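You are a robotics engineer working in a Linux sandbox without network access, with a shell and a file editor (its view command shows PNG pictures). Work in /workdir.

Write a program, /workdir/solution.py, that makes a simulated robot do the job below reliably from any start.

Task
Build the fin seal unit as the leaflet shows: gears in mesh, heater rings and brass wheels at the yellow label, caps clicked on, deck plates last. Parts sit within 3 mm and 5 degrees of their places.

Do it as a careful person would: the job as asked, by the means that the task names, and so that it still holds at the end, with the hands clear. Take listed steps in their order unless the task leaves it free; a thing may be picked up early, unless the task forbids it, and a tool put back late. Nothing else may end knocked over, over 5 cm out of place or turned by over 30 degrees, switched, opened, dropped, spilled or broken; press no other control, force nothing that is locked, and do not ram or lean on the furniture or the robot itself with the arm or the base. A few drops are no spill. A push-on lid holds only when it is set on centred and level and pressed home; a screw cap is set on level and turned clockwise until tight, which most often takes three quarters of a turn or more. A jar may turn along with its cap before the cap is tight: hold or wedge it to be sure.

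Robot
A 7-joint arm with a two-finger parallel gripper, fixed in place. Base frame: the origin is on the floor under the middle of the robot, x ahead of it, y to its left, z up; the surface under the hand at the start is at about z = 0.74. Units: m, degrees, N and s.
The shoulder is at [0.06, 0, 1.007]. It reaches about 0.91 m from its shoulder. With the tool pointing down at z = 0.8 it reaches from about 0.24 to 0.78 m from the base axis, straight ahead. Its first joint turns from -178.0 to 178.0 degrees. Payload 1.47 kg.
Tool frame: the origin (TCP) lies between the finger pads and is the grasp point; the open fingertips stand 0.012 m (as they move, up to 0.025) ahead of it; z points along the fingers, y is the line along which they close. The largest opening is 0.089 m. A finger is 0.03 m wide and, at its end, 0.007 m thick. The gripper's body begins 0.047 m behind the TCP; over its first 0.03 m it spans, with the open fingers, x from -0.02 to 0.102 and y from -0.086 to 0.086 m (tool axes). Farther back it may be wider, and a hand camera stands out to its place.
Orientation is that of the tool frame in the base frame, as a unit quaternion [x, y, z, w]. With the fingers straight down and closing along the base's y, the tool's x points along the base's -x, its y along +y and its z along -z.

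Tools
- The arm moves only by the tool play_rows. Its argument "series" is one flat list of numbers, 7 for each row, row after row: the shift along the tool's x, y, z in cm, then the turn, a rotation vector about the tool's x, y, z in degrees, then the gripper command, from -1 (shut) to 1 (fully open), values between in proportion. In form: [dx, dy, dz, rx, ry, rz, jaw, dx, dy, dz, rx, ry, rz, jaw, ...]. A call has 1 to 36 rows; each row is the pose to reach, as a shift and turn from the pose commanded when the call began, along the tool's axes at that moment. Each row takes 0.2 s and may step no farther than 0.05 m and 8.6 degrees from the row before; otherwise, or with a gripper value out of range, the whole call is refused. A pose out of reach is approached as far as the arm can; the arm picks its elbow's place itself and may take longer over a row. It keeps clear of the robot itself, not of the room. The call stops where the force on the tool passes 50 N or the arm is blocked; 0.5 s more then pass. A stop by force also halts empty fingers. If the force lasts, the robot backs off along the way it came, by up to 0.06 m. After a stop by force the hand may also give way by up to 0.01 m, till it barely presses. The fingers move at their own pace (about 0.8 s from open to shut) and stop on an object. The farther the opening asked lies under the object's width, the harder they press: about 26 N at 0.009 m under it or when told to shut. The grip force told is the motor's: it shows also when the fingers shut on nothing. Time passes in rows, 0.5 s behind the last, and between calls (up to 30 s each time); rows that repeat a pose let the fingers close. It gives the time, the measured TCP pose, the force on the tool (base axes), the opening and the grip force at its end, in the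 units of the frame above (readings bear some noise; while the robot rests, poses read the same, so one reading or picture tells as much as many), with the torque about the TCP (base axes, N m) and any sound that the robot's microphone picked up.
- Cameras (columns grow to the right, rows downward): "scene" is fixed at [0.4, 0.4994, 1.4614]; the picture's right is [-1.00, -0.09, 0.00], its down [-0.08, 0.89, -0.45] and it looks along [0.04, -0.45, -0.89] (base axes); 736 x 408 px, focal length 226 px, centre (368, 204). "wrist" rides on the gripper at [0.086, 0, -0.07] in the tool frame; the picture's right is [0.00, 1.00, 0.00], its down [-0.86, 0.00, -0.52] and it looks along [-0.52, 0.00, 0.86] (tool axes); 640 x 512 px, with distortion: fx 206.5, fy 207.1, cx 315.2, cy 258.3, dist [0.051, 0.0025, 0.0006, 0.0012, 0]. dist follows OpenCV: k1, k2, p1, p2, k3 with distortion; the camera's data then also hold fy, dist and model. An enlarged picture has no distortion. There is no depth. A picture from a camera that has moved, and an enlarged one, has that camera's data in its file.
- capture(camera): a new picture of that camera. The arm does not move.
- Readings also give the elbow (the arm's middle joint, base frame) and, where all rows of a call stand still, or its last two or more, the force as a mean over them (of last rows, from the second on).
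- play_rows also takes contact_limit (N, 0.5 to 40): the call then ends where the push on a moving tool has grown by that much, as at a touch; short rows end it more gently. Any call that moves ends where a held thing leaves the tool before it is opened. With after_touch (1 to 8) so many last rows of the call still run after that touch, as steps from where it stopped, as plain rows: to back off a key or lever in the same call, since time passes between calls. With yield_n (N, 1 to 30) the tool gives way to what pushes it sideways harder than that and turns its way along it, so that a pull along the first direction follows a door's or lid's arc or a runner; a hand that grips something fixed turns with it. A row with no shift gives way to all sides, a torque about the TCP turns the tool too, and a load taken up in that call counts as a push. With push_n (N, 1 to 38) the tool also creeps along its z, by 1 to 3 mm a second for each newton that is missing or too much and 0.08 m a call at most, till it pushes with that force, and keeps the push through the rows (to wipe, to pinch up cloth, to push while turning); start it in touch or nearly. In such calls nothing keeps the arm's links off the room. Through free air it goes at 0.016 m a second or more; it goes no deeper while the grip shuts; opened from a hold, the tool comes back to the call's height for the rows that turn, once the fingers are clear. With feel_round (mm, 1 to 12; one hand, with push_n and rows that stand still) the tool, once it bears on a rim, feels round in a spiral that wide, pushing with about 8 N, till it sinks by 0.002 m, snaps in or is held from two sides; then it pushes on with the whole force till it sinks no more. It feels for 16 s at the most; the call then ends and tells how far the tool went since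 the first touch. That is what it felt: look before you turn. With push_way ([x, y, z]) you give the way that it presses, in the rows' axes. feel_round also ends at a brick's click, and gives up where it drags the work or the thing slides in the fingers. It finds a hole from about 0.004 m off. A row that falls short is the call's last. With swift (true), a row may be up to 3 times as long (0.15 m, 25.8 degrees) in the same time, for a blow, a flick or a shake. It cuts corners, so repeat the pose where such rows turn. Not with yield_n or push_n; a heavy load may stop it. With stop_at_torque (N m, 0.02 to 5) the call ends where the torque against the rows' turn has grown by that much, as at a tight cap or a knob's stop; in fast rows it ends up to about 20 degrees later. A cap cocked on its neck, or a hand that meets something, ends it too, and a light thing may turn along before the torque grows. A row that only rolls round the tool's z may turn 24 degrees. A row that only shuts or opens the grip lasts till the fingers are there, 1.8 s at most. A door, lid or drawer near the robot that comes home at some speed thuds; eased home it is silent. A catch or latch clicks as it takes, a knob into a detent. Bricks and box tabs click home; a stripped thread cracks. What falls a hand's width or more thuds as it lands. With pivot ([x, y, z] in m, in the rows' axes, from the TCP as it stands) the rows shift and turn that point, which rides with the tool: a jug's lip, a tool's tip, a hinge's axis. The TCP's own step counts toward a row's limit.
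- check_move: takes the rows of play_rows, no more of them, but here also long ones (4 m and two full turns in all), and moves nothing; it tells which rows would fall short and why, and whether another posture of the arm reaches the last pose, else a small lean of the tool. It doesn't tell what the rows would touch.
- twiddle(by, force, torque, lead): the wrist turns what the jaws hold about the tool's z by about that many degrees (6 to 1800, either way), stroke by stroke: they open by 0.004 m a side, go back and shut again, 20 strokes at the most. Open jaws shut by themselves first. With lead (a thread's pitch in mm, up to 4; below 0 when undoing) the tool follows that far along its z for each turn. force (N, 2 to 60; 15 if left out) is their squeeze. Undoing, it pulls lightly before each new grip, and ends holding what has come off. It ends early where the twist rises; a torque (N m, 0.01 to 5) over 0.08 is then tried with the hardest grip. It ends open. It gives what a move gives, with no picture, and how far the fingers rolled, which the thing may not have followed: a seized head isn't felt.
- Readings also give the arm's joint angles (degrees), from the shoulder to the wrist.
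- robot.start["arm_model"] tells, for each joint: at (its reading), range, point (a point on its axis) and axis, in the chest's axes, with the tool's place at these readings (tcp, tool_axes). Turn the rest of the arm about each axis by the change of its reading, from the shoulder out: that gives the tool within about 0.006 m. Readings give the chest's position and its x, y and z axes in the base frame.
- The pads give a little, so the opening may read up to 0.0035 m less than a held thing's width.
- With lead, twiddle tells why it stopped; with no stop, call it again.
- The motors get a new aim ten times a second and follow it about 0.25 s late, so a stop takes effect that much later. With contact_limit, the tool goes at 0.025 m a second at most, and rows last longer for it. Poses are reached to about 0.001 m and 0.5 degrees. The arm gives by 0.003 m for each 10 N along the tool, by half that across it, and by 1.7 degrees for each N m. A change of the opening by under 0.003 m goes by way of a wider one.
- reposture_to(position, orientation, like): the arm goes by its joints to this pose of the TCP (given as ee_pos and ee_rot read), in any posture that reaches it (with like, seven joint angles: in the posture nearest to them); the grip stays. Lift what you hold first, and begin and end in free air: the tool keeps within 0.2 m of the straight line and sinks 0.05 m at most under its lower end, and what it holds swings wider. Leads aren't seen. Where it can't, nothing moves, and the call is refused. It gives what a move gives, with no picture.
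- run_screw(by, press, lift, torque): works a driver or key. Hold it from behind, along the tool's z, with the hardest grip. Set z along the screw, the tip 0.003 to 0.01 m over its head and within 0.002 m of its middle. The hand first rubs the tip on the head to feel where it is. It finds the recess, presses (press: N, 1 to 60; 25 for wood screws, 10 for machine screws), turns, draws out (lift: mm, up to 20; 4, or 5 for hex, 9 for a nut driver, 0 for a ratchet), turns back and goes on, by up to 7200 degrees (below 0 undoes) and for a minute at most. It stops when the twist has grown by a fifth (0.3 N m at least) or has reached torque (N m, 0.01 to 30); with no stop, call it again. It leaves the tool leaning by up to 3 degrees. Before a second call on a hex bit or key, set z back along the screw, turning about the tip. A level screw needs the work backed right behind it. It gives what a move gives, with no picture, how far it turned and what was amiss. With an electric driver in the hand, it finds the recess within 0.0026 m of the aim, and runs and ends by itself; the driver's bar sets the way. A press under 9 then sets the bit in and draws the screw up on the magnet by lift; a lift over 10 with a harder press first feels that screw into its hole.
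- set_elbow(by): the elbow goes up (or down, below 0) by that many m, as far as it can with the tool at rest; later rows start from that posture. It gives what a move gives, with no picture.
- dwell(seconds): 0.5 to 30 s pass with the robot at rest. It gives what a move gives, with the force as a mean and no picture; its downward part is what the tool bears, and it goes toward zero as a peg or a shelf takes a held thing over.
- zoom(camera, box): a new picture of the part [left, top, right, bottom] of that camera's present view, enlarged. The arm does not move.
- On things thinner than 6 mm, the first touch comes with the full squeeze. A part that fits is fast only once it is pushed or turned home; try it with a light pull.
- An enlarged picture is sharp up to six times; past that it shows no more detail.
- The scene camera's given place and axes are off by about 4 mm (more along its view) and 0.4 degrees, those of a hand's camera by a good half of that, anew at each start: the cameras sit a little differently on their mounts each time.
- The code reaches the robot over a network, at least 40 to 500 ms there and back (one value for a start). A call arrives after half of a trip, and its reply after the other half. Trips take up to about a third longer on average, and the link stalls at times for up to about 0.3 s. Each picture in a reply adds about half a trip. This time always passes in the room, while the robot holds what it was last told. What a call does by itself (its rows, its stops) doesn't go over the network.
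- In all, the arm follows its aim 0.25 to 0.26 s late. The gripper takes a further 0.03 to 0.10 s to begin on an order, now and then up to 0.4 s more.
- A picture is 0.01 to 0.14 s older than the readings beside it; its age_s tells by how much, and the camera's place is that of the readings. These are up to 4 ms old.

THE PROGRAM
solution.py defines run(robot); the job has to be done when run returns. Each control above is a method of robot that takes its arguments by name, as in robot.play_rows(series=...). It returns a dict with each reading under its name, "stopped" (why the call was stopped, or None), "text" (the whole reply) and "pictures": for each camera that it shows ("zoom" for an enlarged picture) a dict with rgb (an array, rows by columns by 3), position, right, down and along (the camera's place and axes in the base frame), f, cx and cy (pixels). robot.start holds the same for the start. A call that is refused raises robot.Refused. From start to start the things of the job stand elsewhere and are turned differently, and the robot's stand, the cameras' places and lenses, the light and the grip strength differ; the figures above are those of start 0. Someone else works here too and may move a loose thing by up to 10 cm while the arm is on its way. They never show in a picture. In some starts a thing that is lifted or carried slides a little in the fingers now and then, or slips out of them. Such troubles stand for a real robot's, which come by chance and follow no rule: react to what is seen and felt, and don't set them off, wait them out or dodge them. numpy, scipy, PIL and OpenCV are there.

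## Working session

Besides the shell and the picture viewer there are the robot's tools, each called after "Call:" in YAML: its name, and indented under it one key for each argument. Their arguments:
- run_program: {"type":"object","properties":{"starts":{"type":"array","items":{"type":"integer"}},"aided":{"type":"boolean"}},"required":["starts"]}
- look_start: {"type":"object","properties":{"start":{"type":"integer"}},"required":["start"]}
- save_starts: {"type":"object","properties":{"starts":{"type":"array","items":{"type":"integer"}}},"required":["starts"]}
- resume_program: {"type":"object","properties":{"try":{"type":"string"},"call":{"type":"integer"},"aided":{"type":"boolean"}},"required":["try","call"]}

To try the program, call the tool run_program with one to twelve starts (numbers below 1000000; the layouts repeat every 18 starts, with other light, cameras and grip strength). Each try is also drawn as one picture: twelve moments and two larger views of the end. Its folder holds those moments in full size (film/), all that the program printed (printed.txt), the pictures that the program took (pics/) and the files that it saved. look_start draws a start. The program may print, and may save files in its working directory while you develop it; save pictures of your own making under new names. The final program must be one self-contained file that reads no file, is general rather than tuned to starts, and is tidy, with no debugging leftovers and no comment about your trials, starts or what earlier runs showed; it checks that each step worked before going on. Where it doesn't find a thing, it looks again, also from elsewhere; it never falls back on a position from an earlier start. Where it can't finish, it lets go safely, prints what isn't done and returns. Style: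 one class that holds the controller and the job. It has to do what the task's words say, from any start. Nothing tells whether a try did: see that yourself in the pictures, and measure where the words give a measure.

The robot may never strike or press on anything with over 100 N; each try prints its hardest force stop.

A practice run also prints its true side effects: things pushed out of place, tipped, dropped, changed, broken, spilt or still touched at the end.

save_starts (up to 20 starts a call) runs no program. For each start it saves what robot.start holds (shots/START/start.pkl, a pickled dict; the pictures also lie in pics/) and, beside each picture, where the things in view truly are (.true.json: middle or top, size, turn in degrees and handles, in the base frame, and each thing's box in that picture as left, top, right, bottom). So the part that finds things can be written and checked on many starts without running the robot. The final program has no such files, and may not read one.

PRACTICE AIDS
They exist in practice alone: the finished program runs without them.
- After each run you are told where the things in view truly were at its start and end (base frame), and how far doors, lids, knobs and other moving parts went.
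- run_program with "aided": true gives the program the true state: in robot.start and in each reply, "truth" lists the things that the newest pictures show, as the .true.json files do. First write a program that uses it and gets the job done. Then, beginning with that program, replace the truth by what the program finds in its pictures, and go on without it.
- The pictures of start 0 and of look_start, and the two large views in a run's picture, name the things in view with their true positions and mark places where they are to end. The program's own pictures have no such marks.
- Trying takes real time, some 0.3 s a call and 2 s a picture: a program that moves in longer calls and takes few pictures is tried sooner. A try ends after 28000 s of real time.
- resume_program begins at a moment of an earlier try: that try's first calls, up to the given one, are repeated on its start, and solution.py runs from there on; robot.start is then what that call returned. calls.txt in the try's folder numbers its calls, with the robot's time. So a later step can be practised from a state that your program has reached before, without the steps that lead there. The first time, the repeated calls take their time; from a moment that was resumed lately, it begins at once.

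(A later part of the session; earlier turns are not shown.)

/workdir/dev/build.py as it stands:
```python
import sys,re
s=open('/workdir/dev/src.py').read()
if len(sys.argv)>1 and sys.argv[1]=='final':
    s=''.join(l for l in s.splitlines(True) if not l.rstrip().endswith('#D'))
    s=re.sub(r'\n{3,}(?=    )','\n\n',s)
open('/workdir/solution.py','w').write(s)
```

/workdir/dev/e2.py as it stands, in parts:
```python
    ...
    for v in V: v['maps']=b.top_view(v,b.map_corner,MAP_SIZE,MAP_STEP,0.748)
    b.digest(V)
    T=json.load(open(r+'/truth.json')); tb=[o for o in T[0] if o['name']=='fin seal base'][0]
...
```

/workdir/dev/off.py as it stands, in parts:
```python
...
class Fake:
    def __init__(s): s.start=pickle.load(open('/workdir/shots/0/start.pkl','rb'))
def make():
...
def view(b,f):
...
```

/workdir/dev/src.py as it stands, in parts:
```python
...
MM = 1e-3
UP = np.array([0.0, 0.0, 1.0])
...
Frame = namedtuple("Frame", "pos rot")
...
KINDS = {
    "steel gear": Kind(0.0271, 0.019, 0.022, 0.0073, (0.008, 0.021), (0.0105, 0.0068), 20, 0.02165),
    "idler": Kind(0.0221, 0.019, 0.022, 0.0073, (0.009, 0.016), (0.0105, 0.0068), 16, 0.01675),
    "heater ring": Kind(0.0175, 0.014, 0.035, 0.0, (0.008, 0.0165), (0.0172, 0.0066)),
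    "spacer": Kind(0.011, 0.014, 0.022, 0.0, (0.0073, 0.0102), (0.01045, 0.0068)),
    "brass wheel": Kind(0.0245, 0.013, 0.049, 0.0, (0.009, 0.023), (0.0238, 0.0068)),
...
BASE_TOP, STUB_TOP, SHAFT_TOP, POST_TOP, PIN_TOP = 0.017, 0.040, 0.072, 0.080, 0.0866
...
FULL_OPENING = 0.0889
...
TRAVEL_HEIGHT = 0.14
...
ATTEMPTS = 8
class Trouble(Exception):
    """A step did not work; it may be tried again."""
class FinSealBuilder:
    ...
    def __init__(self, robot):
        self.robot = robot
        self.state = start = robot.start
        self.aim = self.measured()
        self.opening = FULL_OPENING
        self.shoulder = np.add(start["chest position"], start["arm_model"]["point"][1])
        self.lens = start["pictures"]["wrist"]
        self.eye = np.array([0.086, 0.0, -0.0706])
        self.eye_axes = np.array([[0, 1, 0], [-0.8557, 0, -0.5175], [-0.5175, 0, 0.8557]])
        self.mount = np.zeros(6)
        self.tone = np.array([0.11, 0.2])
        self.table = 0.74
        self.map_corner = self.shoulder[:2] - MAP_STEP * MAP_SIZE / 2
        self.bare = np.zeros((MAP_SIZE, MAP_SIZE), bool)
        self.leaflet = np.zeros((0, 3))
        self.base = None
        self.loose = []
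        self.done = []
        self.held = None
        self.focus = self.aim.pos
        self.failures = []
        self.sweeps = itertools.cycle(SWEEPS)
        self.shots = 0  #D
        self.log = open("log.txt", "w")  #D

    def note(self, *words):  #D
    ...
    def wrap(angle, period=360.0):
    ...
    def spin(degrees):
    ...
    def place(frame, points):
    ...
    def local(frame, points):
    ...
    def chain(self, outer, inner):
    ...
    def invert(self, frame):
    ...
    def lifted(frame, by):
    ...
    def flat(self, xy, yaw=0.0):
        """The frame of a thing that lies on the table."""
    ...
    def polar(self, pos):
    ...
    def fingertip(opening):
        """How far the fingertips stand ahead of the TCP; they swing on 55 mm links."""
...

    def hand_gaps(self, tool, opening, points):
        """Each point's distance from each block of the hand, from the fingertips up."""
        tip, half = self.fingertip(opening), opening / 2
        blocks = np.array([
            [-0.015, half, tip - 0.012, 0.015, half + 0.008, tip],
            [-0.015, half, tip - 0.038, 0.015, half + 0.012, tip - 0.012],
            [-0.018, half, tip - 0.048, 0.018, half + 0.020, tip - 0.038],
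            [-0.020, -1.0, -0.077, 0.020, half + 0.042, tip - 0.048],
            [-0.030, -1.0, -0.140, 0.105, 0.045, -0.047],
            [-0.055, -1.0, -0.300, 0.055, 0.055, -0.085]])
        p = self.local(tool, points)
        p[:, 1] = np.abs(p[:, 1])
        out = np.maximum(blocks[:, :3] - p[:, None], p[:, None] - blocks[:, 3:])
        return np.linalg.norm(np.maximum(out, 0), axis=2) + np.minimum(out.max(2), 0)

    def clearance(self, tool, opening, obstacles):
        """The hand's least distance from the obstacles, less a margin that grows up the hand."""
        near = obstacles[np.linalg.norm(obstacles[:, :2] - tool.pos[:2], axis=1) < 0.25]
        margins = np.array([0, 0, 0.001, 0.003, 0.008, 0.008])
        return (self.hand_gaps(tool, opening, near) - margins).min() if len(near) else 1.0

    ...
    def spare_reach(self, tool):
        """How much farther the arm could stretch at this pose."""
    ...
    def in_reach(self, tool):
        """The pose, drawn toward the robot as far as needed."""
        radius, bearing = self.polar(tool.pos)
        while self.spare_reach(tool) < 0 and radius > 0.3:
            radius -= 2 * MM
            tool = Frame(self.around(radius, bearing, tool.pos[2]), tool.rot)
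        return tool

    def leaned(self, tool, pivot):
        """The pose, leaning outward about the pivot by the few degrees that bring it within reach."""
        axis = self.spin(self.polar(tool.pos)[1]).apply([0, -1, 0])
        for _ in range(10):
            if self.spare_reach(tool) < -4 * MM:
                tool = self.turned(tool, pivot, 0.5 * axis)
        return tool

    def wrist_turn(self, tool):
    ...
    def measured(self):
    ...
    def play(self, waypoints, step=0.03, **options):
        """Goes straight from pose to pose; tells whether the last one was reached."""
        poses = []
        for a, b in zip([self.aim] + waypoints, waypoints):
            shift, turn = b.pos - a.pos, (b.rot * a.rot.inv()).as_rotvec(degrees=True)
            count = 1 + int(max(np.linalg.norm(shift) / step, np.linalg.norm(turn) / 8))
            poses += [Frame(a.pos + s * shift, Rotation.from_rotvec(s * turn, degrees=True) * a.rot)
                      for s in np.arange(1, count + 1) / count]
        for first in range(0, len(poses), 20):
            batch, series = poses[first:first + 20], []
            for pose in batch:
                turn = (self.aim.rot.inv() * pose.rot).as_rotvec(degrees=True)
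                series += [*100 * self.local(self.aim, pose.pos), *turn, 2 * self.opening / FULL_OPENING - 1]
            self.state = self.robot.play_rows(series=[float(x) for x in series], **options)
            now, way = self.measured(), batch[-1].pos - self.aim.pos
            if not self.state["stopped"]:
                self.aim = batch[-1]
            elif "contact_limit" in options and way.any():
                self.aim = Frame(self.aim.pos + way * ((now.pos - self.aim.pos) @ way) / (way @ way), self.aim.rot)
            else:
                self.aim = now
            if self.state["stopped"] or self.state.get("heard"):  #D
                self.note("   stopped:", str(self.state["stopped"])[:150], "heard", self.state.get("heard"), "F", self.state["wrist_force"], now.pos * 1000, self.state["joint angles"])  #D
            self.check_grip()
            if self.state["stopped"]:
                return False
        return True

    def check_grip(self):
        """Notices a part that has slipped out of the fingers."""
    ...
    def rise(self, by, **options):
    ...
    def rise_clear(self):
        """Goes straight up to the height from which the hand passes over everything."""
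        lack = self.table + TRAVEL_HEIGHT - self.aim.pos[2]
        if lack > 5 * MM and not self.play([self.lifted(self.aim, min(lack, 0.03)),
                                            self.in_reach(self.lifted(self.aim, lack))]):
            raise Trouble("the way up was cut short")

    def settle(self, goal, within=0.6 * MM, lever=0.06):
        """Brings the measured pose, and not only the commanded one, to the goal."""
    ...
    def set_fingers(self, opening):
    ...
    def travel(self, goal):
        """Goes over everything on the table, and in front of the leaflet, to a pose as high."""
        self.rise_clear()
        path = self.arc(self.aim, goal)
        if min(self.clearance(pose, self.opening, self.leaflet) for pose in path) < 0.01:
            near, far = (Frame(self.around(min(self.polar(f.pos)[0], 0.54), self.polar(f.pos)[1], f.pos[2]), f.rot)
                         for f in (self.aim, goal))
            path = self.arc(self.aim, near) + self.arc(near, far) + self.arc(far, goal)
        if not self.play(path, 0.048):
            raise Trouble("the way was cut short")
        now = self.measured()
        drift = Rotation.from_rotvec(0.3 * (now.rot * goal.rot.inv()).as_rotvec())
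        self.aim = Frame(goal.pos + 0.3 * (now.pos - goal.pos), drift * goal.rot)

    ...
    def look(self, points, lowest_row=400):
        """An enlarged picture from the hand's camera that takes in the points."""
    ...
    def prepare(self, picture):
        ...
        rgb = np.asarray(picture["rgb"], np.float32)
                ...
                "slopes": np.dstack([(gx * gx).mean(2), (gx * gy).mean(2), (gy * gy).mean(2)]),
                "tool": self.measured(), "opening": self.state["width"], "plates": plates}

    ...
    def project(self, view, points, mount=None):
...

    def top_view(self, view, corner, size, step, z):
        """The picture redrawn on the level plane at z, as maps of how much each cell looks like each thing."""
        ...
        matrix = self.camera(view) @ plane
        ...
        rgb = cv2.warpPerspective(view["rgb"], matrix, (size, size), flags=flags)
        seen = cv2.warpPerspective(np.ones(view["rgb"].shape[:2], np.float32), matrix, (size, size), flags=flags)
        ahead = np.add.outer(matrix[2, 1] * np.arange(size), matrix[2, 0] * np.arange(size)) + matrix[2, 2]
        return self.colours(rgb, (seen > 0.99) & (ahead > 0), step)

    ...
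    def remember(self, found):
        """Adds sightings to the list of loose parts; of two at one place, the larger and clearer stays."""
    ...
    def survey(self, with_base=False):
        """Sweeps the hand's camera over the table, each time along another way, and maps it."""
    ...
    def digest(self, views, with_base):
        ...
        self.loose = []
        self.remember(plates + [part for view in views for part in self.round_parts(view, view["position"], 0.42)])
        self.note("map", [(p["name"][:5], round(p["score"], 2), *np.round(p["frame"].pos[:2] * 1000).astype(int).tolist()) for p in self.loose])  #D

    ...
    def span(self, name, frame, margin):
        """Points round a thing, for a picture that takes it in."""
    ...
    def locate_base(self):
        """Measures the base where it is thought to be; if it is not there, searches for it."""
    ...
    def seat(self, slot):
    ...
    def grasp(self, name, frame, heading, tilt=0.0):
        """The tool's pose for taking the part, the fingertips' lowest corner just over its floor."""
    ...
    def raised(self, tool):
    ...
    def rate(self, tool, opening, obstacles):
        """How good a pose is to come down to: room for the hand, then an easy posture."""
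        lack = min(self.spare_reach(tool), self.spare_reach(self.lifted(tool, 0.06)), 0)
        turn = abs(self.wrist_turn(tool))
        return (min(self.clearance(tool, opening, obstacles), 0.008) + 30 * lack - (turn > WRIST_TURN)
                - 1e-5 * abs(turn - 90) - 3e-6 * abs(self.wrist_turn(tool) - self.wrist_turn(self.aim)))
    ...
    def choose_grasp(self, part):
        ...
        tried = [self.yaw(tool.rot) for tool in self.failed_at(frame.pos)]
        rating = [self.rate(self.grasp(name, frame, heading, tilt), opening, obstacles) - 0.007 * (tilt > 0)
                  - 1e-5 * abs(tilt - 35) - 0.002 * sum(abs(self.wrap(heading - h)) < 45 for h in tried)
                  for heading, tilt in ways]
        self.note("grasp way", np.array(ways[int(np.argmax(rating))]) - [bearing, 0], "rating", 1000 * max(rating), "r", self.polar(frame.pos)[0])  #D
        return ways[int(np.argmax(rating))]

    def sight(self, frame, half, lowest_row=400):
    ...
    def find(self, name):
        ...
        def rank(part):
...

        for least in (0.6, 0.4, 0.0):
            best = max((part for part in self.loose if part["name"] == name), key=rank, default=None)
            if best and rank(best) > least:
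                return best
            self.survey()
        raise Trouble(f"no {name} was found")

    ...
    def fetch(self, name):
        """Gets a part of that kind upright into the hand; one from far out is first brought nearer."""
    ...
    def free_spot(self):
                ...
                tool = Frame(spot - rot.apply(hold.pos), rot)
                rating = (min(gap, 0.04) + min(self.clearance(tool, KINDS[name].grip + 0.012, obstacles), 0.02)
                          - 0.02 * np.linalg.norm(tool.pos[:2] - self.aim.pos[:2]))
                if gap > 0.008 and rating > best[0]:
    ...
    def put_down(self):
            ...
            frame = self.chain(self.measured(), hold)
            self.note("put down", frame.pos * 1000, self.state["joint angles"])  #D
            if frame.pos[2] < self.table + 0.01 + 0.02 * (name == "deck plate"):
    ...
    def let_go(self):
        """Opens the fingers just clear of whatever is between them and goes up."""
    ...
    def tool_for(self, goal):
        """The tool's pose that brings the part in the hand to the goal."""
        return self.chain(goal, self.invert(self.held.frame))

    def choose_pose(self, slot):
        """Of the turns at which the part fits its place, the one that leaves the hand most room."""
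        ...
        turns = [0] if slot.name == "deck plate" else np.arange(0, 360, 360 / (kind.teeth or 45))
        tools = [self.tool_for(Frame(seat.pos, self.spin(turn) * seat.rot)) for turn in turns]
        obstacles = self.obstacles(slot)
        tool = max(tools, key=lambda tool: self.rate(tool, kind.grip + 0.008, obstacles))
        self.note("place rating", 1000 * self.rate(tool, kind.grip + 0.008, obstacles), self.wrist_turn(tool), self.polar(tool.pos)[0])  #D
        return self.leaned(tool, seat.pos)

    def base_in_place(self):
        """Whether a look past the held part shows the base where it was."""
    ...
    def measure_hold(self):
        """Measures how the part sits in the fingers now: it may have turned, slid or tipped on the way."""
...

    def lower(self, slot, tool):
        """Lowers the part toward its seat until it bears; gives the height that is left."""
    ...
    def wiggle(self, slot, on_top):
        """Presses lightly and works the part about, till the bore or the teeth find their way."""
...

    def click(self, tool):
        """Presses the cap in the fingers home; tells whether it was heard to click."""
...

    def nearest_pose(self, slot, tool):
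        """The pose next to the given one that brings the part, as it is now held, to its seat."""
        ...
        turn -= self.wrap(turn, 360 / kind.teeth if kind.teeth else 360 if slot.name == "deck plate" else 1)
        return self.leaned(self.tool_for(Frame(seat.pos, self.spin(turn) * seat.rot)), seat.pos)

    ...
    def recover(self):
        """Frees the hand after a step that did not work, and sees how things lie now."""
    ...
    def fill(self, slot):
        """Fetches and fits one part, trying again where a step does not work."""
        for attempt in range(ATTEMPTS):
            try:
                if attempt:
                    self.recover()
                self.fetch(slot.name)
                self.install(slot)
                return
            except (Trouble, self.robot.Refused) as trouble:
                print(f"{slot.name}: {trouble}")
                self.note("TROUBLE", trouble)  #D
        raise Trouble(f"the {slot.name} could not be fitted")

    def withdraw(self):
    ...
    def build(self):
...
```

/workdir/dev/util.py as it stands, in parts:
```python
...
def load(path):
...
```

```bash
cd /workdir; sed -n '222,262p' runs/010_start1/log.txt | cut -c1-260; grep -n "down" runs/010_start1/log.txt | tail -8 | cut -c1-200; grep -n "stopped" runs/010_start1/log.txt | head -3 | cut -c1-250
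```

```text
[497s p95] gripped 0.022 27.9 [0.2, 0.0, -0.1] [0.01, 0.0, 0.0] [ 0.33  0.87 -0.64]
[497s p96] place rating 7.174
[502s p97] base 0.812 [ 0.06 -0.09  0.  ] -0.078
[508s p98] hold 0.615 [ 0.04  0.32 -0.  ] 0.0 w 0.022
[508s p98] over [ 0.06  0.65 -0.3 ] -153.641 [6.3, 19.6, -17.8, 114.5, 7.6, 46.6, 147.9]
[510s p98]   down [-0.91 -0.28 -1.8 ] [-1.8, 0.4, 4.8] [0.04, 0.05, -0.02] {}
[510s p98]   down [-0.59 -0.29 -0.7 ] [-7.3, 3.3, 16.5] [0.09, 0.22, -0.05] {'heard': 'snap'}
[510s p98] time_s: 510.3
ee_pos: [0.5754, -0.0952, 0.8294]
ee_rot: [-0.142, 0.99, -0.002, 0.005]
wrist_force: [-7.3, 3.3, 16.5]
moment: [0.09, 0.22, -0.05]
width: 0.022
grasp_force: 27.5
joint angles: [6.0, 21.0, -17.4, 115.0, 8.7, 44.6, 147.2]
elbow: [0.2129, -0.0013, 1.2599]
joints allow a turn about the tool's z of: [30.0, -360.0]
chest position: [-0.0004, -0.0, 1.007]
chest axes: [[1.0, 0.0, 0.0005], [0.0, 1.0, -0.0001], [-0.0005, 0.0001, 1.0]]
heard: snap
[513s p99] == Slot(name='cap', xy=(0.045, 0.025), z=0.063, turn=0)
[513s p99] grasp way [-90.   0.] rating 7.46 r 0.688
[515s p100] sight [('cap', 0.99)]
[515s p100] grasp way [-90.   0.] rating 7.65 r 0.686
[520s p101] measured cap 0.586 [ 724.43 -172.44  738.88] 0.0 moved [0.21 0.89 0.  ]
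[526s p101] gripped 0.022 27.9 [-0.4, 0.2, 0.2] [-0.01, -0.03, -0.01] [-0.58 -0.39 -0.13]
[526s p102] place rating 7.18
[530s p103] base 0.727 [ 0.03 -0.08  0.  ] -0.031
[535s p104] hold 0.549 [ 0.37  0.23 -0.  ] 0.0 w 0.022
[535s p104] over [ 0.47  0.3  -0.91] -153.036 [6.0, 28.3, -17.8, 101.8, 10.2, 51.3, 146.4]
[536s p104]   down [-0.45 -0.42 -1.69] [0.2, 1.1, 4.0] [0.05, 0.01, -0.04] {}
[537s p104]   down [-0.63 -0.16 -0.69] [-5.0, 2.5, 10.9] [0.12, 0.11, -0.01] {'heard': 'snap'}
[537s p104] time_s: 536.8
ee_pos: [0.6245, -0.0953, 0.8299]
ee_rot: [-0.152, 0.988, -0.003, 0.003]
wrist_force: [-5.0, 2.5, 10.9]
moment: [0.12, 0.11, -0.01]
width: 0.0219
grasp_force: 27.8
joint angles: [5.8, 29.4, -17.5, 102.3, 10.9, 49.5, 145.8]
elbow: [0.2483, 0.0043, 1.2407]
252:[536s p104]   down [-0.45 -0.42 -1.69] [0.2, 1.1, 4.0] [0.05, 0.01, -0.04] {}
253:[537s p104]   down [-0.63 -0.16 -0.69] [-5.0, 2.5, 10.9] [0.12, 0.11, -0.01] {'heard': 'snap'}
278:[566s p110]   down [ 0.57 -0.25 -1.9 ] [0.1, -0.4, 5.1] [0.01, 0.01, -0.01] {}
279:[566s p110]   down [ 0.76 -0.3  -0.8 ] [-3.6, -0.8, 14.3] [-0.04, 0.15, 0.06] {'heard': 'snap'}
304:[589s p116]   down [ 0.05  0.01 -0.7 ] [-4.8, 1.8, 4.7] [0.0, 0.08, -0.03] {'heard': 'snap'}
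305:[590s p116]   down [ 0.05  0.01 -0.6 ] [-6.3, 2.5, 10.8] [0.04, 0.12, 0.01] {}
329:[618s p123]   down [ 0.46 -0.   -2.8 ] [2.8, -0.8, -2.5] [-0.07, -0.1, -0.25] {}
341:[647s p130]   down [-0.06  0.82 -0.3 ] [-1.0, 0.0, 0.7] [-0.3, 0.06, -0.06] {}
28:[80s p17]    stopped: stopped in row 1: the force on the tool changed by as much as was asked; the commanded pose now lies on the row's line, as far along as the tool got F [-0.1, 0.5, -0.1] [2.3, 25.2, -13.4, 115.7, 8.6, 40.1, 87.3]
46:[116s p23]    stopped: stopped in row 1: the force on the tool changed by as much as was asked; the commanded pose now lies on the row's line, as far along as the tool got F [0.3, 0.6, 0.4] [-22.5, 33.3, 14.6, 102.7, -11.1, 45.5, -90.8]
63:[149s p29]    stopped: stopped in row 1: the force on the tool changed by as much as was asked; the commanded pose now lies on the row's line, as far along as the tool got F [0.4, -0.1, 1.4] [11.4, 23.8, -12.6, 117.9, 8.5, 39.1, -96.1]
```

```bash
cd /workdir; python3 - <<'EOF'
s=open('dev/src.py').read()
def rep(a,b,cnt=1):
    global s
    assert s.count(a)>=1,(a,s.count(a))
    assert cnt!=1 or s.count(a)==1,(a,s.count(a))
    s=s.replace(a,b)
def between(a,b,new):
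    global s
    i=s.index(a); j=s.index(b,i) if b else len(s); s=s[:i]+new+s[j:]

between('    def hand_gaps(','    def clearance(','''    def hand_blocks(self, opening):
        """Boxes round the hand's +y half, from the fingertip up: two opposite corners each."""
        tip, half = self.fingertip(opening), opening / 2
        return np.array([
            [-0.015, half, tip - 0.012, 0.015, half + 0.008, tip],
            [-0.015, half, tip - 0.038, 0.015, half + 0.012, tip - 0.012],
            [-0.018, half, tip - 0.048, 0.018, half + 0.020, tip - 0.038],
            [-0.020, -0.045, -0.077, 0.020, half + 0.042, tip - 0.048],
            [-0.030, -0.045, -0.140, 0.105, 0.045, -0.047],
            [-0.055, -0.055, -0.300, 0.055, 0.055, -0.085]])

    def hand_gaps(self, tool, opening, points):
        """Each point's distance from each box of the hand."""
        blocks, p = self.hand_blocks(opening), self.local(tool, points)
        p[:, 1] = np.abs(p[:, 1])
        out = np.maximum(blocks[:, :3] - p[:, None], p[:, None] - blocks[:, 3:])
        return np.linalg.norm(np.maximum(out, 0), axis=2) + np.minimum(out.max(2), 0)

''')
rep('''        seen = cv2.warpPerspective(np.ones(view["rgb"].shape[:2], np.float32), matrix, (size, size), flags=flags)
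''','''        seen = cv2.warpPerspective(self.past_hand(view), matrix, (size, size), flags=flags)
''')
rep('''    def top_view(self''','''    def past_hand(self, view):
        """A mask of the picture that leaves out the fingers and what they hold."""
        shapes = [self.place(view["tool"], np.array(list(itertools.product(*block.reshape(2, 3).T))) * [1, side, 1])
                  for block in self.hand_blocks(view["opening"])[:4] for side in (-1, 1)]
        if view["held"]:
            shapes.append(self.span(view["held"].name, self.chain(view["tool"], view["held"].frame), 3 * MM))
        mask = np.ones(view["rgb"].shape[:2], np.float32)
        for shape in shapes:
            cv2.fillConvexPoly(mask, cv2.convexHull(self.project(view, shape).astype(np.int32)), 0)
        return mask

    def top_view(self''')
rep('''"plates": plates}''','''"held": self.held, "plates": plates}''')
rep('''            if self.spare_reach(tool) < -4 * MM:''','''            if self.spare_reach(self.lifted(tool, 0.04)) < -4 * MM:''')
rep('''        lack = self.table + TRAVEL_HEIGHT - self.aim.pos[2]
        if lack > 5 * MM and not self.play([self.lifted(self.aim, min(lack, 0.03)),
                                            self.in_reach(self.lifted(self.aim, lack))]):
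''','''        lack = self.table + TRAVEL_HEIGHT - self.aim.pos[2]
        if lack > 5 * MM and not self.play([self.lifted(self.aim, max(lack - 0.04, lack / 2)), self.raised(self.aim)]):
''')
rep('''            self.check_grip()
            if self.state["stopped"]:
                return False''','''            self.clicked |= "snap" in str(self.state.get("heard"))
            self.check_grip()
            if self.state["stopped"]:
                return False''')
rep('''        self.focus = self.aim.pos
''','''        self.clicked = False
        self.focus = self.aim.pos
''')
rep('''        self.loose = []
        self.remember(plates''','''        self.remember(plates''')
rep('''        for least in (0.6, 0.4, 0.0):
            best = max((part for part in self.loose if part["name"] == name), key=rank, default=None)
            if best and rank(best) > least:
                return best
            self.survey()
''','''        for search, least in enumerate((0.6, 0.5, 0.4, 0.0)):
            if search:
                self.survey()
            best = max((part for part in self.loose if part["name"] == name), key=rank, default=None)
            if best and rank(best) > least:
                return best
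''')
between('    def click(self','    def nearest_pose','''    def press(self, reach):
        """Presses down, at most twice, until a click is heard."""
        for depth in (reach, 3 * MM):
            if not self.clicked:
                self.rise(-depth, contact_limit=24)
                self.note("  press", self.local(self.base, self.measured().pos) * 1000, self.state["wrist_force"], self.clicked)  #D

    def press_from_above(self, slot):
        """Presses a cap that has not clicked in the grip with the shut fingertips."""
        self.set_fingers(0.0)
        top = self.seat(slot).pos + (KINDS["cap"].height + self.fingertip(0.0)) * UP
        self.settle(Frame(top + 0.01 * UP, self.aim.rot))
        self.press(0.016)
        self.rise_clear()
        if not self.clicked:
            print("A cap is pressed onto its shaft but was not heard to click.")

    def insert(self, slot, tool):
        """Brings the part down its shaft or onto its pins; tells whether it got to its seat."""
        entry = {"idler": STUB_TOP, "deck plate": PIN_TOP}.get(slot.name, SHAFT_TOP) - slot.z
        home = 4 * MM if slot.name == "cap" else 1.8 * MM
        self.play([self.lifted(tool, entry + 0.012)], contact_limit=6)
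        self.measure_hold()
        tool = self.nearest_pose(slot, tool)
        self.settle(self.lifted(tool, entry + 4 * MM), lever=0.15 if slot.name == "deck plate" else 0.06)
        self.note("over", self.local(self.measured(), self.lifted(tool, entry + 4 * MM).pos) * 1000, self.state["joint angles"])  #D
        self.clicked = False
        left = self.lower(tool)
        for _ in range(2):
            if left > home:
                self.wiggle(slot, left > entry - 2 * MM)
                left = self.lower(tool)
        return left <= home

    def install(self, slot):
        """Carries the part in the hand to the unit and leaves it on its seat."""
        self.focus = self.seat(slot).pos
        self.travel(self.raised(self.choose_pose(slot)))
        if not self.base_in_place():
            self.locate_base()
            self.travel(self.raised(self.choose_pose(slot)))
        tool = self.choose_pose(slot)
        if not any(self.insert(slot, tool) for _ in range(3)):
            raise Trouble(f"the {slot.name} does not go home")
        if slot.name == "cap":
            self.press(5 * MM)
        self.done.append(slot)
        self.let_go()
        if slot.name == "cap" and not self.clicked:
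            self.press_from_above(slot)
        self.look(self.span(slot.name, self.seat(slot), 0.03))  #D

''')
rep('def lower(self, slot, tool):','def lower(self, tool):')
rep('''        for attempt in range(ATTEMPTS):
            try:
                if attempt:
                    self.recover()
                self.fetch(slot.name)
                self.install(slot)
                return
            except (Trouble, self.robot.Refused) as trouble:
                print(f"{slot.name}: {trouble}")
                self.note("TROUBLE", trouble)  #D
''','''        for attempt in range(ATTEMPTS):
            try:
                if attempt:
                    self.recover()
                self.fetch(slot.name)
                self.install(slot)
            except (Trouble, self.robot.Refused) as trouble:
                print(f"{slot.name}: {trouble}")
                self.note("TROUBLE", trouble)  #D
            if slot in self.done:
                return
''')
open('dev/src.py','w').write(s)
EOF
sed -i 's/b.digest(V)/b.digest(V,True); pickle.dump(dict(base=tuple(b.base),loose=[(p["name"],tuple(p["frame"]),p["score"]) for p in b.loose],leaflet=b.leaflet,bare=b.bare),open(f"pics\/lay{k:02d}.pkl","wb"))/' dev/e2.py; time python3 dev/e2.py; python3 -c "
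import json;T=json.load(open('/workdir/runs/008_start18/truth.json'));print(len(T),T[0][0])"
```

```text
0 [1. 2.] 0 st:9,9,9,9 id:7 he:9,9 sp:9,9 br:9,9 gr:9,9 ca:9,9,9,9 de:9,8 1 23.3
1 [ 0. -2.] 0 st:9,9,9,9 id:7 he:9,9 sp:9,9 br:9,9 gr:9,9 ca:9,9,9,9 de:8,8 1 21.5
2 [ 3. -2.] -1 st:9,9,9,9 id:7 he:9,9 sp:9,9 br:9,9 gr:9,9 ca:9,9,9,9 de:8,8 1 18.7
3 [-1. -2.] 0 st:10,9,9,9 id:7 he:9,9 sp:9,9 br:9,9 gr:9,9 ca:9,9,9,4 de:8,8 1 20.1
4 [ 2. -3.] 0 st:10,9,9,9 id:7 he:9,9 sp:9,9 br:9,9 gr:9,9 ca:9,9,9 de:8,8 1 16.7
5 [-1. -0.] 2 st:9,9,9,9 id:6 he:9,9 sp:9,9 br:9,9 gr:9,9 ca:9,9,9,9 de:9,8 1 16.6
6 [0. 2.] 2 st:9,9,9,9 id:6 he:9,9 sp:9,9 br:9,9 gr:9,9 ca:9,9,9,9 de:9,8 1 18.5
7 [-2.  4.] -1 st:9,9,9,9 id:7 he:9,9 sp:9,9 br:9,9 gr:9,9 ca:9,9,9,9 de:8,8 1 22.1
8 [ 4. -1.] -1 st:10,9,9,9 id:6 he:9,9 sp:9,9 br:9,9 gr:9,9 ca:9,9,9,9 de:9,8 1 21.8
9 [-1. -1.] 0 st:9,9,9,9 id:6 he:9,9 sp:9,9 br:9,9 gr:9,9 ca:9,9,9,9 de:9,8 0 18.5
10 [-3.  4.] 0 st:9,9,9,9 id:8 he:9,9 sp:9,9 br:9,9 gr:9,9 ca:9,9,9,9 de:9,8 1 12.4
11 [-2.  1.] 0 st:9,9,9,5 id:7 he:9,9 sp:9,9 br:9,9 gr:9,9 ca:9,9,9,8 de:9,8 1 12.6
12 [-3.  3.] 0 st:10,9,9,9 id:8 he:9,9 sp:9,9 br:9,9 gr:9,9 ca:9,9,9 de:9,8 1 13.0
13 [ 4. -2.] 2 st:10,9,9,9 id:8 he:9,9 sp:9,9 br:9,9 gr:9,9 ca:9,9,9 de:9,9 1 12.7
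14 [ 1. -2.] 0 st:9,9,9,9 id:7 he:9,9 sp:9,9 br:9,9 gr:9,9 ca:9,9,9,9 de:9,8 1 12.5
15 [ 3. -1.] -1 st:10,10,9,9 id:7 he:9,9 sp:9,9 br:9,9 gr:9,9 ca:9,9,9,9 de:8,8 1 20.3
16 [-1.  2.] 1 st:10,9,9,9 id:7 he:9 sp:9,9 br:9,9 gr:9,9 ca:9,9,9,9 de:9,8 1 22.3
17 [ 2. -0.] 2 st:9,9,9,9 id:7 he:9,9 sp:9,9 br:9,9 gr:9,9 ca:9,9,9,9 de:8,8 1 22.3
6 {'name': 'fin seal base', 'centre': [0.611, 0.106, 0.783], 'size': [0.25, 0.136, 0.087], 'yaw': 92.0, 'tilt': 0, 'foot_top_z': [0.74, 0.827]}
real	5m34.293s
user	5m32.278s
sys	0m4.880s
```

```bash
cd /workdir; cat > dev/mock.py <<'EOF'
from off import *
class Refused(Exception): pass
class Mock:
    Refused=Refused
    def __init__(s):
        s.start=pickle.load(open('/workdir/shots/0/start.pkl','rb')); s.pos=np.array(s.start['ee_pos']); s.rot=Rotation.from_quat(s.start['ee_rot']); s.w=0.088; s.worst={}; s.n=0
    def st(s): return dict(s.start,ee_pos=s.pos.tolist(),ee_rot=s.rot.as_quat().tolist(),width=s.w,stopped=None,heard='snap')
    def check(s,p,r):
        b=s.b; f=Frame(p,r); who=b.what
        for k,v in (('reach',b.spare_reach(f)*1000),('leaf',b.clearance(f,b.opening or s.w,b.leaflet)*1000),('turn',165-abs(b.wrist_turn(f))),('rmin',b.polar(p)[0]*1000)):
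            if v<s.worst.get(k,(1e9,))[0]: s.worst[k]=(round(v,1),who)
    def play_rows(s,series,**o):
        rows=np.reshape(series,(-1,7)); assert len(rows)<=36; pp,pr=s.pos,s.rot; s.n+=1
        for r in rows:
            p=s.pos+s.rot.apply(r[:3]/100); q=s.rot*Rotation.from_rotvec(r[3:6],degrees=True)
            assert np.linalg.norm(p-pp)<=0.05 and np.degrees((q*pr.inv()).magnitude())<=8.6 and -1<=r[6]<=1,r
            s.check(p,q); pp,pr=p,q
        s.pos,s.rot=pp,pr; s.w=max((r[6]+1)/2*FULL_OPENING,KINDS[s.b.what].grip); return s.st()
    def reposture_to(s,position,orientation,like): s.pos=np.array(position); s.rot=Rotation.from_quat(orientation); s.check(s.pos,s.rot); return s.st()
class B(FinSealBuilder):
    what='cap'
    def look(s,*a): return None
    def survey(s,with_base=False):
        if s.base is None:
            d=s.d; s.base=Frame(*d['base']); s.loose=[dict(name=n,frame=Frame(*f),score=max(sc,.7)) for n,f,sc in d['loose']]; s.leaflet=d['leaflet']; s.bare=d['bare']
        else: s.loose.append(dict(name=s.what,frame=s.flat([.5,.45]),score=.9))
    def best_match(s,v,n,frames,sh): return frames[len(frames)//2]
    def fit(s,v,n,frame,*a,**k): s.mount=np.ones(6); return frame,0.9
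    def measure(s,v,n,f): return f,0.9
    def sight(s,frame,half,*a): return [dict(p) for p in s.loose if np.linalg.norm(p['frame'].pos-frame.pos)<half]
    def fill(s,slot): s.what=slot.name; super().fill(slot)
for k in (map(int,sys.argv[1].split(',')) if len(sys.argv)>1 else range(18)):
    os.chdir('/tmp'); m=Mock(); b=B(m); m.b=b; b.d=pickle.load(open(f'/workdir/pics/lay{k:02d}.pkl','rb')); b.log=io.StringIO(); t=time.time(); b.build()
    L=b.log.getvalue().splitlines(); open(f'/tmp/mock{k}.txt','w').write('\n'.join(L))
    g=[float(l.split('rating')[1].split()[0]) for l in L if 'grasp way' in l]; p=[float(l.split('rating')[1].split()[0]) for l in L if 'place rating' in l]
    print(k,len(b.done),'grasp',np.round(sorted(set(g))[:2],1),'place',np.round(sorted(set(p))[:2],1),'pd',sum('put down' in l for l in L),m.worst,round(time.time()-t))
EOF
time python3 dev/mock.py 2>&1 | sed 's/np.float64//g' | cut -c1-230 | tail -40
```

```text
0 19 grasp [0.2 0.4] place [0.7 0.7] pd 1 {'reach': ((10.9), 'idler'), 'leaf': ((19.4), 'cap'), 'turn': ((22.9), 'cap'), 'rmin': ((333.1), 'deck plate')} 6
1 19 grasp [0.2 0.4] place [0.7 0.7] pd 1 {'reach': ((18.0), 'cap'), 'leaf': ((19.6), 'cap'), 'turn': ((4.8), 'cap'), 'rmin': ((309.7), 'deck plate')} 6
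2 19 grasp [-0.1  0.2] place [0.7 0.7] pd 2 {'reach': ((2.2), 'cap'), 'leaf': ((41.5), 'green wheel'), 'turn': ((4.6), 'cap'), 'rmin': ((400.0), 'deck plate')} 7
3 19 grasp [-0. -0.] place [0.7 0.8] pd 3 {'reach': ((0.1), 'cap'), 'leaf': ((36.4), 'cap'), 'turn': ((0.3), 'cap'), 'rmin': ((375.0), 'deck plate')} 7
4 19 grasp [-0.1  0. ] place [0.7 0.7] pd 5 {'reach': ((10.2), 'cap'), 'leaf': ((8.7), 'cap'), 'turn': ((12.7), 'brass wheel'), 'rmin': ((352.6), 'deck plate')} 9
5 19 grasp [0.2 0.2] place [0.7 0.7] pd 5 {'reach': ((15.9), 'cap'), 'leaf': ((54.1), 'idler'), 'turn': ((8.9), 'cap'), 'rmin': ((365.9), 'deck plate')} 9
6 19 grasp [-0.   0.2] place [0.6 0.7] pd 3 {'reach': ((11.2), 'heater ring'), 'leaf': ((48.2), 'brass wheel'), 'turn': ((11.6), 'heater ring'), 'rmin': ((354.2), 'deck plate')} 7
7 19 grasp [7. 7.] place [0.7 0.7] pd 0 {'reach': ((0.6), 'cap'), 'leaf': ((28.3), 'cap'), 'turn': ((0.7), 'cap'), 'rmin': ((317.3), 'deck plate')} 5
8 19 grasp [-0.   0.2] place [0.7 0.7] pd 3 {'reach': ((-1.3), 'heater ring'), 'leaf': ((61.4), 'idler'), 'turn': ((3.9), 'cap'), 'rmin': ((364.7), 'deck plate')} 7
9 19 grasp [-0.2  0.2] place [-630.9 -630.4] pd 4 {'reach': ((0.3), 'cap'), 'leaf': (1000.0, 'cap'), 'turn': ((5.1), 'cap'), 'rmin': ((400.0), 'deck plate')} 6
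10 19 grasp [-0.   0.3] place [0.7 0.7] pd 2 {'reach': ((0.4), 'cap'), 'leaf': ((20.7), 'cap'), 'turn': ((3.3), 'cap'), 'rmin': ((301.2), 'deck plate')} 5
11 19 grasp [0.2 0.3] place [0.7 0.7] pd 2 {'reach': ((13.0), 'cap'), 'leaf': ((34.5), 'cap'), 'turn': ((7.8), 'cap'), 'rmin': ((335.3), 'steel gear')} 7
12 19 grasp [-0.   0.3] place [-516.4 -515.9] pd 2 {'reach': ((0.4), 'cap'), 'leaf': ((33.9), 'cap'), 'turn': ((2.4), 'brass wheel'), 'rmin': ((374.3), 'deck plate')} 5
13 19 grasp [-0.2  0. ] place [0.7 0.7] pd 4 {'reach': ((3.5), 'cap'), 'leaf': ((19.0), 'green wheel'), 'turn': ((10.1), 'cap'), 'rmin': ((400.0), 'deck plate')} 6
14 19 grasp [-0.   0.2] place [0.6 0.7] pd 2 {'reach': ((0.0), 'cap'), 'leaf': ((24.6), 'cap'), 'turn': ((2.5), 'green wheel'), 'rmin': ((343.3), 'deck plate')} 5
15 19 grasp [0.2 0.2] place [0.7 0.7] pd 5 {'reach': ((22.2), 'idler'), 'leaf': ((32.5), 'idler'), 'turn': ((3.4), 'cap'), 'rmin': ((309.6), 'deck plate')} 9
16 19 grasp [-0.   0.4] place [0.7 0.7] pd 1 {'reach': ((0.1), 'brass wheel'), 'leaf': ((28.8), 'spacer'), 'turn': ((8.5), 'green wheel'), 'rmin': ((339.1), 'deck plate')} 5
17 19 grasp [0.2 0.4] place [0.7 0.7] pd 2 {'reach': ((13.7), 'cap'), 'leaf': ((32.9), 'idler'), 'turn': ((10.9), 'cap'), 'rmin': ((312.9), 'deck plate')} 3
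real	1m54.418s
user	1m53.953s
sys	0m0.283s
```

```bash
cd /workdir; python3 - <<'EOF'
s=open('dev/src.py').read()
def rep(a,b,cnt=1):
    global s
    assert s.count(a)==1,(a,s.count(a))
    s=s.replace(a,b)
rep('''        lack = min(self.spare_reach(tool), self.spare_reach(self.lifted(tool, 0.06)), 0)
''','')
rep('0.008) + 30 * lack - (turn','0.008) - (turn')
rep('''        rating = [self.rate(self.grasp(name, frame, heading, tilt), opening, obstacles) - 0.007 * (tilt > 0)
                  - 1e-5 * abs(tilt - 35) - 0.002 * sum(abs(self.wrap(heading - h)) < 45 for h in tried)
                  for heading, tilt in ways]
        self.note("grasp way", np.array(ways[int(np.argmax(rating))]) - [bearing, 0], "rating", 1000 * max(rating), "r", self.polar(frame.pos)[0])  #D
        return ways[int(np.argmax(rating))]
''','''
        def rating(way):
            (heading, tilt), tool = way, self.grasp(name, frame, *way)
            lack = min(self.spare_reach(tool), self.spare_reach(self.lifted(tool, 0.06)), 0)
            return (self.rate(tool, opening, obstacles) + 30 * lack - 0.007 * (tilt > 0) - 1e-5 * abs(tilt - 35)
                    - 0.002 * sum(abs(self.wrap(heading - before)) < 45 for before in tried))

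        self.note("grasp way", np.array(max(ways, key=rating)) - [bearing, 0], "rating", 1000 * max(map(rating, ways)), "r", self.polar(frame.pos)[0])  #D
        return max(ways, key=rating)
''')
rep('''        tools = [self.tool_for(Frame(seat.pos, self.spin(turn) * seat.rot)) for turn in turns]
''','''        tools = [self.tool_for(Frame(seat.pos, self.spin(turn) * seat.rot)) for turn in turns]
''')
rep('''        return self.chain(goal, self.invert(self.held.frame))''','''        return self.leaned(self.chain(goal, self.invert(self.held.frame)), goal.pos)''')
rep('''        return self.leaned(tool, seat.pos)
''','''        return tool
''')
rep('''        return self.leaned(self.tool_for(Frame(seat.pos, self.spin(turn) * seat.rot)), seat.pos)''','''        return self.tool_for(Frame(seat.pos, self.spin(turn) * seat.rot))''')
rep('''self.wrist_turn(tool), self.polar(tool.pos)[0])  #D''','''self.wrist_turn(tool), self.polar(tool.pos)[0], "lean", np.degrees(np.arccos(-tool.rot.apply(UP)[2] - 1e-9)))  #D''')
open('dev/src.py','w').write(s)
EOF
python3 dev/mock.py 9,12 | sed 's/np.float64//g'; grep -E "==|place rat" /tmp/mock9.txt | awk '/==/{n=$4 $5; k=0} /place/{if(!k++)print n,$0}' | cut -c1-100
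```

```text
9 19 grasp [-0.2  0.2] place [0.6 0.7] pd 4 {'reach': ((0.3), 'cap'), 'leaf': (1000.0, 'cap'), 'turn': ((5.1), 'cap'), 'rmin': ((400.0), 'deck plate')} 6
12 19 grasp [-0.   0.3] place [0.7 0.7] pd 2 {'reach': ((0.4), 'cap'), 'leaf': ((33.9), 'cap'), 'turn': ((2.4), 'brass wheel'), 'rmin': ((374.3), 'deck plate')} 6
Slot(name='steelgear', [0s p0] place rating 0.733 -94.492 0.645 lean 0.003
Slot(name='steelgear', [0s p0] place rating 0.677 -98.811 0.695 lean 0.003
Slot(name='steelgear', [0s p0] place rating 0.776 -91.197 0.649 lean 0.003
Slot(name='steelgear', [0s p0] place rating 0.643 -85.445 0.699 lean 0.003
Slot(name='idler',xy=(0.0, [0s p0] place rating 4.749 -82.21 0.695 lean 0.003
Slot(name='heaterring', [0s p0] place rating 7.491 -50.855 0.645 lean 0.003
Slot(name='heaterring', [0s p0] place rating 4.361 -36.912 0.695 lean 0.003
Slot(name='spacer',xy=(-0.045, [0s p0] place rating 7.996 -89.707 0.649 lean 0.003
Slot(name='spacer',xy=(-0.045, [0s p0] place rating 7.998 -90.163 0.699 lean 0.003
Slot(name='brasswheel', [0s p0] place rating 7.328 -141.661 0.645 lean 0.003
Slot(name='brasswheel', [0s p0] place rating 6.972 -10.945 0.695 lean 0.003
Slot(name='greenwheel', [0s p0] place rating 7.474 -49.523 0.649 lean 0.003
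Slot(name='greenwheel', [0s p0] place rating 7.0 -13.053 0.699 lean 0.003
Slot(name='cap',xy=(0.045, [0s p0] place rating 7.092 -159.868 0.645 lean 0.003
Slot(name='cap',xy=(0.045, [0s p0] place rating 7.097 20.516 0.695 lean 0.003
Slot(name='cap',xy=(-0.045, [0s p0] place rating 7.099 159.328 0.649 lean 0.003
Slot(name='cap',xy=(-0.045, [0s p0] place rating 7.118 -22.17 0.699 lean 0.003
Slot(name='deckplate', [0s p0] place rating 7.483 87.466 0.715 lean 3.0
Slot(name='deckplate', [0s p0] place rating 7.941 87.088 0.623 lean 0.003
```

```bash
cd /workdir; python3 - <<'EOF'
s=open('dev/src.py').read()
def rep(a,b,cnt=1):
    global s
    assert s.count(a)==1,(a,s.count(a))
    s=s.replace(a,b)
rep('''    def clearance(self, tool, opening, obstacles):
        """The hand's least distance from the obstacles, less a margin that grows up the hand."""''','''    def clearances(self, tool, opening, obstacles):
        """Each box's least distance from the obstacles, less a margin that grows up the hand."""''')
rep('''        return (self.hand_gaps(tool, opening, near) - margins).min() if len(near) else 1.0''','''        return self.hand_gaps(tool, opening, near).min(0) - margins if len(near) else np.ones(6)''')
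rep('min(self.clearance(pose, self.opening, self.leaflet) for','min(self.clearances(pose, self.opening, self.leaflet).min() for')
rep('''        turn = abs(self.wrist_turn(tool))
        return (min(self.clearance(tool, opening, obstacles), 0.008) - (turn''','''        turn, room = abs(self.wrist_turn(tool)), np.minimum(self.clearances(tool, opening, obstacles), 0.008)
        return (0.6 * room.min() + 0.4 * room.mean() - (turn''')
rep('''                rating = (min(gap, 0.04) + min(self.clearance(tool, KINDS[name].grip + 0.012, obstacles), 0.02)
''','''                rating = (min(gap, 0.04) + min(*self.clearances(tool, KINDS[name].grip + 0.012, obstacles), 0.02)
''')
rep('''"lean", np''','''1000 * np.minimum(self.clearances(tool, kind.grip + 0.008, obstacles), 0.02), "lean", np''')
open('dev/src.py','w').write(s)
EOF
python3 dev/mock.py 9,4 | sed 's/np.float64//g'; grep -E "==|place rat" /tmp/mock4.txt | awk '/==/{n=$4 $5; k=0} /place/{if(!k++)print n,$0}' | cut -c1-130; python3 dev/build.py
```

```text
Slot(name='steelgear', [0s p0] place rating 0.74 -86.039 0.586
Slot(name='steelgear', [0s p0] place rating 0.746 -93.559 0.632
Slot(name='steelgear', [0s p0] place rating 0.679 -98.671 0.554
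Slot(name='steelgear', [0s p0] place rating 0.671 -90.147 0.602
Slot(name='idler',xy=(0.0, [0s p0] place rating 4.542 -65.296 0.616
Slot(name='heaterring', [0s p0] place rating 7.177 -26.671 0.586
Slot(name='heaterring', [0s p0] place rating 4.488 -120.382 0.632
Slot(name='spacer',xy=(-0.045, [0s p0] place rating 7.873 -82.575 0.554
Slot(name='spacer',xy=(-0.045, [0s p0] place rating 7.958 -86.771 0.602
Slot(name='brasswheel', [0s p0] place rating 7.571 -123.006 0.586
Slot(name='brasswheel', [0s p0] place rating 7.191 -152.255 0.632
Slot(name='greenwheel', [0s p0] place rating 7.664 -115.878 0.554
Slot(name='greenwheel', [0s p0] place rating 7.194 -152.033 0.602
Slot(name='cap',xy=(0.045, [0s p0] place rating 7.424 -134.325 0.586
Slot(name='cap',xy=(0.045, [0s p0] place rating 7.369 -135.707 0.632
Slot(name='cap',xy=(-0.045, [0s p0] place rating 7.408 -144.8 0.554
Slot(name='cap',xy=(-0.045, [0s p0] place rating 7.207 -151.032 0.602
Slot(name='deckplate', [0s p0] place rating 7.311 108.694 0.636
Slot(name='deckplate', [0s p0] place rating 7.746 111.837 0.548
Traceback (most recent call last):
  File "/workdir/dev/mock.py", line 33, in <module>
    os.chdir('/tmp'); m=Mock(); b=B(m); m.b=b; b.d=pickle.load(open(f'/workdir/pics/lay{k:02d}.pkl','rb')); b.log=io.StringIO(); t=time.time(); b.build()
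                                                                                                                                                ~~~~~~~^^
  File "/workdir/dev/src.py", line 1199, in build
    self.locate_base()
    ~~~~~~~~~~~~~~~~^^
  File "/workdir/dev/src.py", line 842, in locate_base
    if self.base is not None and self.measure_base():
                                 ~~~~~~~~~~~~~~~~~^^
  File "/workdir/dev/src.py", line 822, in measure_base
    self.travel(self.overlook(self.base.pos + 0.04 * UP, bearing + turn, tilt, 0.27))
    ~~~~~~~~~~~^^^^^^^^^^^^^^^^^^^^^^^^^^^^^^^^^^^^^^^^^^^^^^^^^^^^^^^^^^^^^^^^^^^^^^
  File "/workdir/dev/src.py", line 361, in travel
    if not self.play(path, 0.048):
           ~~~~~~~~~^^^^^^^^^^^^^
  File "/workdir/dev/src.py", line 287, in play
    self.state = self.robot.play_rows(series=[float(x) for x in series], **options)
                 ~~~~~~~~~~~~~~~~~~~~^^^^^^^^^^^^^^^^^^^^^^^^^^^^^^^^^^^^^^^^^^^^^^
  File "/workdir/dev/mock.py", line 17, in play_rows
    s.check(p,q); pp,pr=p,q
    ~~~~~~~^^^^^
  File "/workdir/dev/mock.py", line 10, in check
    for k,v in (('reach',b.spare_reach(f)*1000),('leaf',b.clearance(f,b.opening or s.w,b.leaflet)*1000),('turn',165-abs(b.wrist_turn(f))),('rmin',b.polar(p)[0]*1000)):
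                                                        ^^^^^^^^^^^
AttributeError: 'B' object has no attribute 'clearance'. Did you mean: 'clearances'?
```

```bash
cd /workdir; sed -i 's/b.clearance(f,b.opening or s.w,b.leaflet)/b.clearances(f,b.opening or s.w,b.leaflet).min()/' dev/mock.py; python3 dev/mock.py 9,4 | sed 's/np.float64//g'; grep -E "==|place rat" /tmp/mock4.txt | awk '/==/{n=$4 $5; k=0} /place/{if(!k++)print n,$0}' | cut -c1-130; python3 dev/build.py
```

```text
9 19 grasp [-0.2  0.2] place [2.5 2.6] pd 4 {'reach': ((0.3), 'cap'), 'leaf': ((1000.0), 'cap'), 'turn': ((5.1), 'cap'), 'rmin': ((400.0), 'deck plate')} 7
4 19 grasp [-0.   0.1] place [2.5 2.5] pd 5 {'reach': ((10.2), 'cap'), 'leaf': ((8.9), 'cap'), 'turn': ((12.2), 'heater ring'), 'rmin': ((352.6), 'deck plate')} 7
Slot(name='steelgear', [0s p0] place rating 2.745 -104.039 0.586 [19.05 11.    7.13  0.79  4.86 20.  ] lean 0.003
Slot(name='steelgear', [0s p0] place rating 2.463 -75.559 0.632 [ 3.49 10.99  7.49  0.79  4.86 20.  ] lean 0.003
Slot(name='steelgear', [0s p0] place rating 3.049 -80.671 0.554 [20.   10.97  7.64  0.79 19.46 20.  ] lean 0.003
Slot(name='steelgear', [0s p0] place rating 2.576 93.853 0.602 [ 3.49 11.03  7.12  0.79  4.86 20.  ] lean 0.003
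Slot(name='idler',xy=(0.0, [0s p0] place rating 5.476 114.704 0.616 [ 6.32  9.03 20.   11.66  4.86 20.  ] lean 0.003
Slot(name='heaterring', [0s p0] place rating 7.113 152.756 0.586 [ 8.52 10.69  7.89  9.19 20.   20.  ] lean 0.003
Slot(name='heaterring', [0s p0] place rating 5.307 59.007 0.632 [ 4.87  8.3   8.27  4.98 16.31 20.  ] lean 0.003
Slot(name='spacer',xy=(-0.045, [0s p0] place rating 7.873 97.425 0.554 [15.19  9.08  9.06 12.49 16.56 20.  ] lean 0.003
Slot(name='spacer',xy=(-0.045, [0s p0] place rating 7.958 93.229 0.602 [14.89  9.13  8.73 12.49 16.56 20.  ] lean 0.003
Slot(name='brasswheel', [0s p0] place rating 7.571 56.994 0.586 [11.06 11.09  9.2  13.04 20.   20.  ] lean 0.003
Slot(name='brasswheel', [0s p0] place rating 7.184 27.221 0.632 [14.74 12.18  8.3  12.94 20.   20.  ] lean 0.003
Slot(name='greenwheel', [0s p0] place rating 7.672 60.122 0.554 [11.26 13.68 12.87 19.55 20.   20.  ] lean 0.003
Slot(name='greenwheel', [0s p0] place rating 7.194 27.967 0.602 [13.82 10.69  8.03 12.94 20.   20.  ] lean 0.003
Slot(name='cap',xy=(0.045, [0s p0] place rating 7.42 45.408 0.586 [ 8.2  11.17 20.   20.   20.   20.  ] lean 0.003
Slot(name='cap',xy=(0.045, [0s p0] place rating 7.399 43.778 0.632 [ 8.11 11.16 20.   20.   20.   20.  ] lean 0.003
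Slot(name='cap',xy=(-0.045, [0s p0] place rating 7.288 35.2 0.554 [ 8.7  11.19 20.   20.   20.   20.  ] lean 0.003
Slot(name='cap',xy=(-0.045, [0s p0] place rating 7.207 28.968 0.602 [ 9.17 11.24 20.   20.   20.   20.  ] lean 0.003
Slot(name='deckplate', [0s p0] place rating 7.311 108.694 0.636 [20. 20. 20. 20. 20. 20.] lean 0.003
Slot(name='deckplate', [0s p0] place rating 7.746 111.837 0.548 [20. 20. 20. 20. 20. 20.] lean 0.003
```

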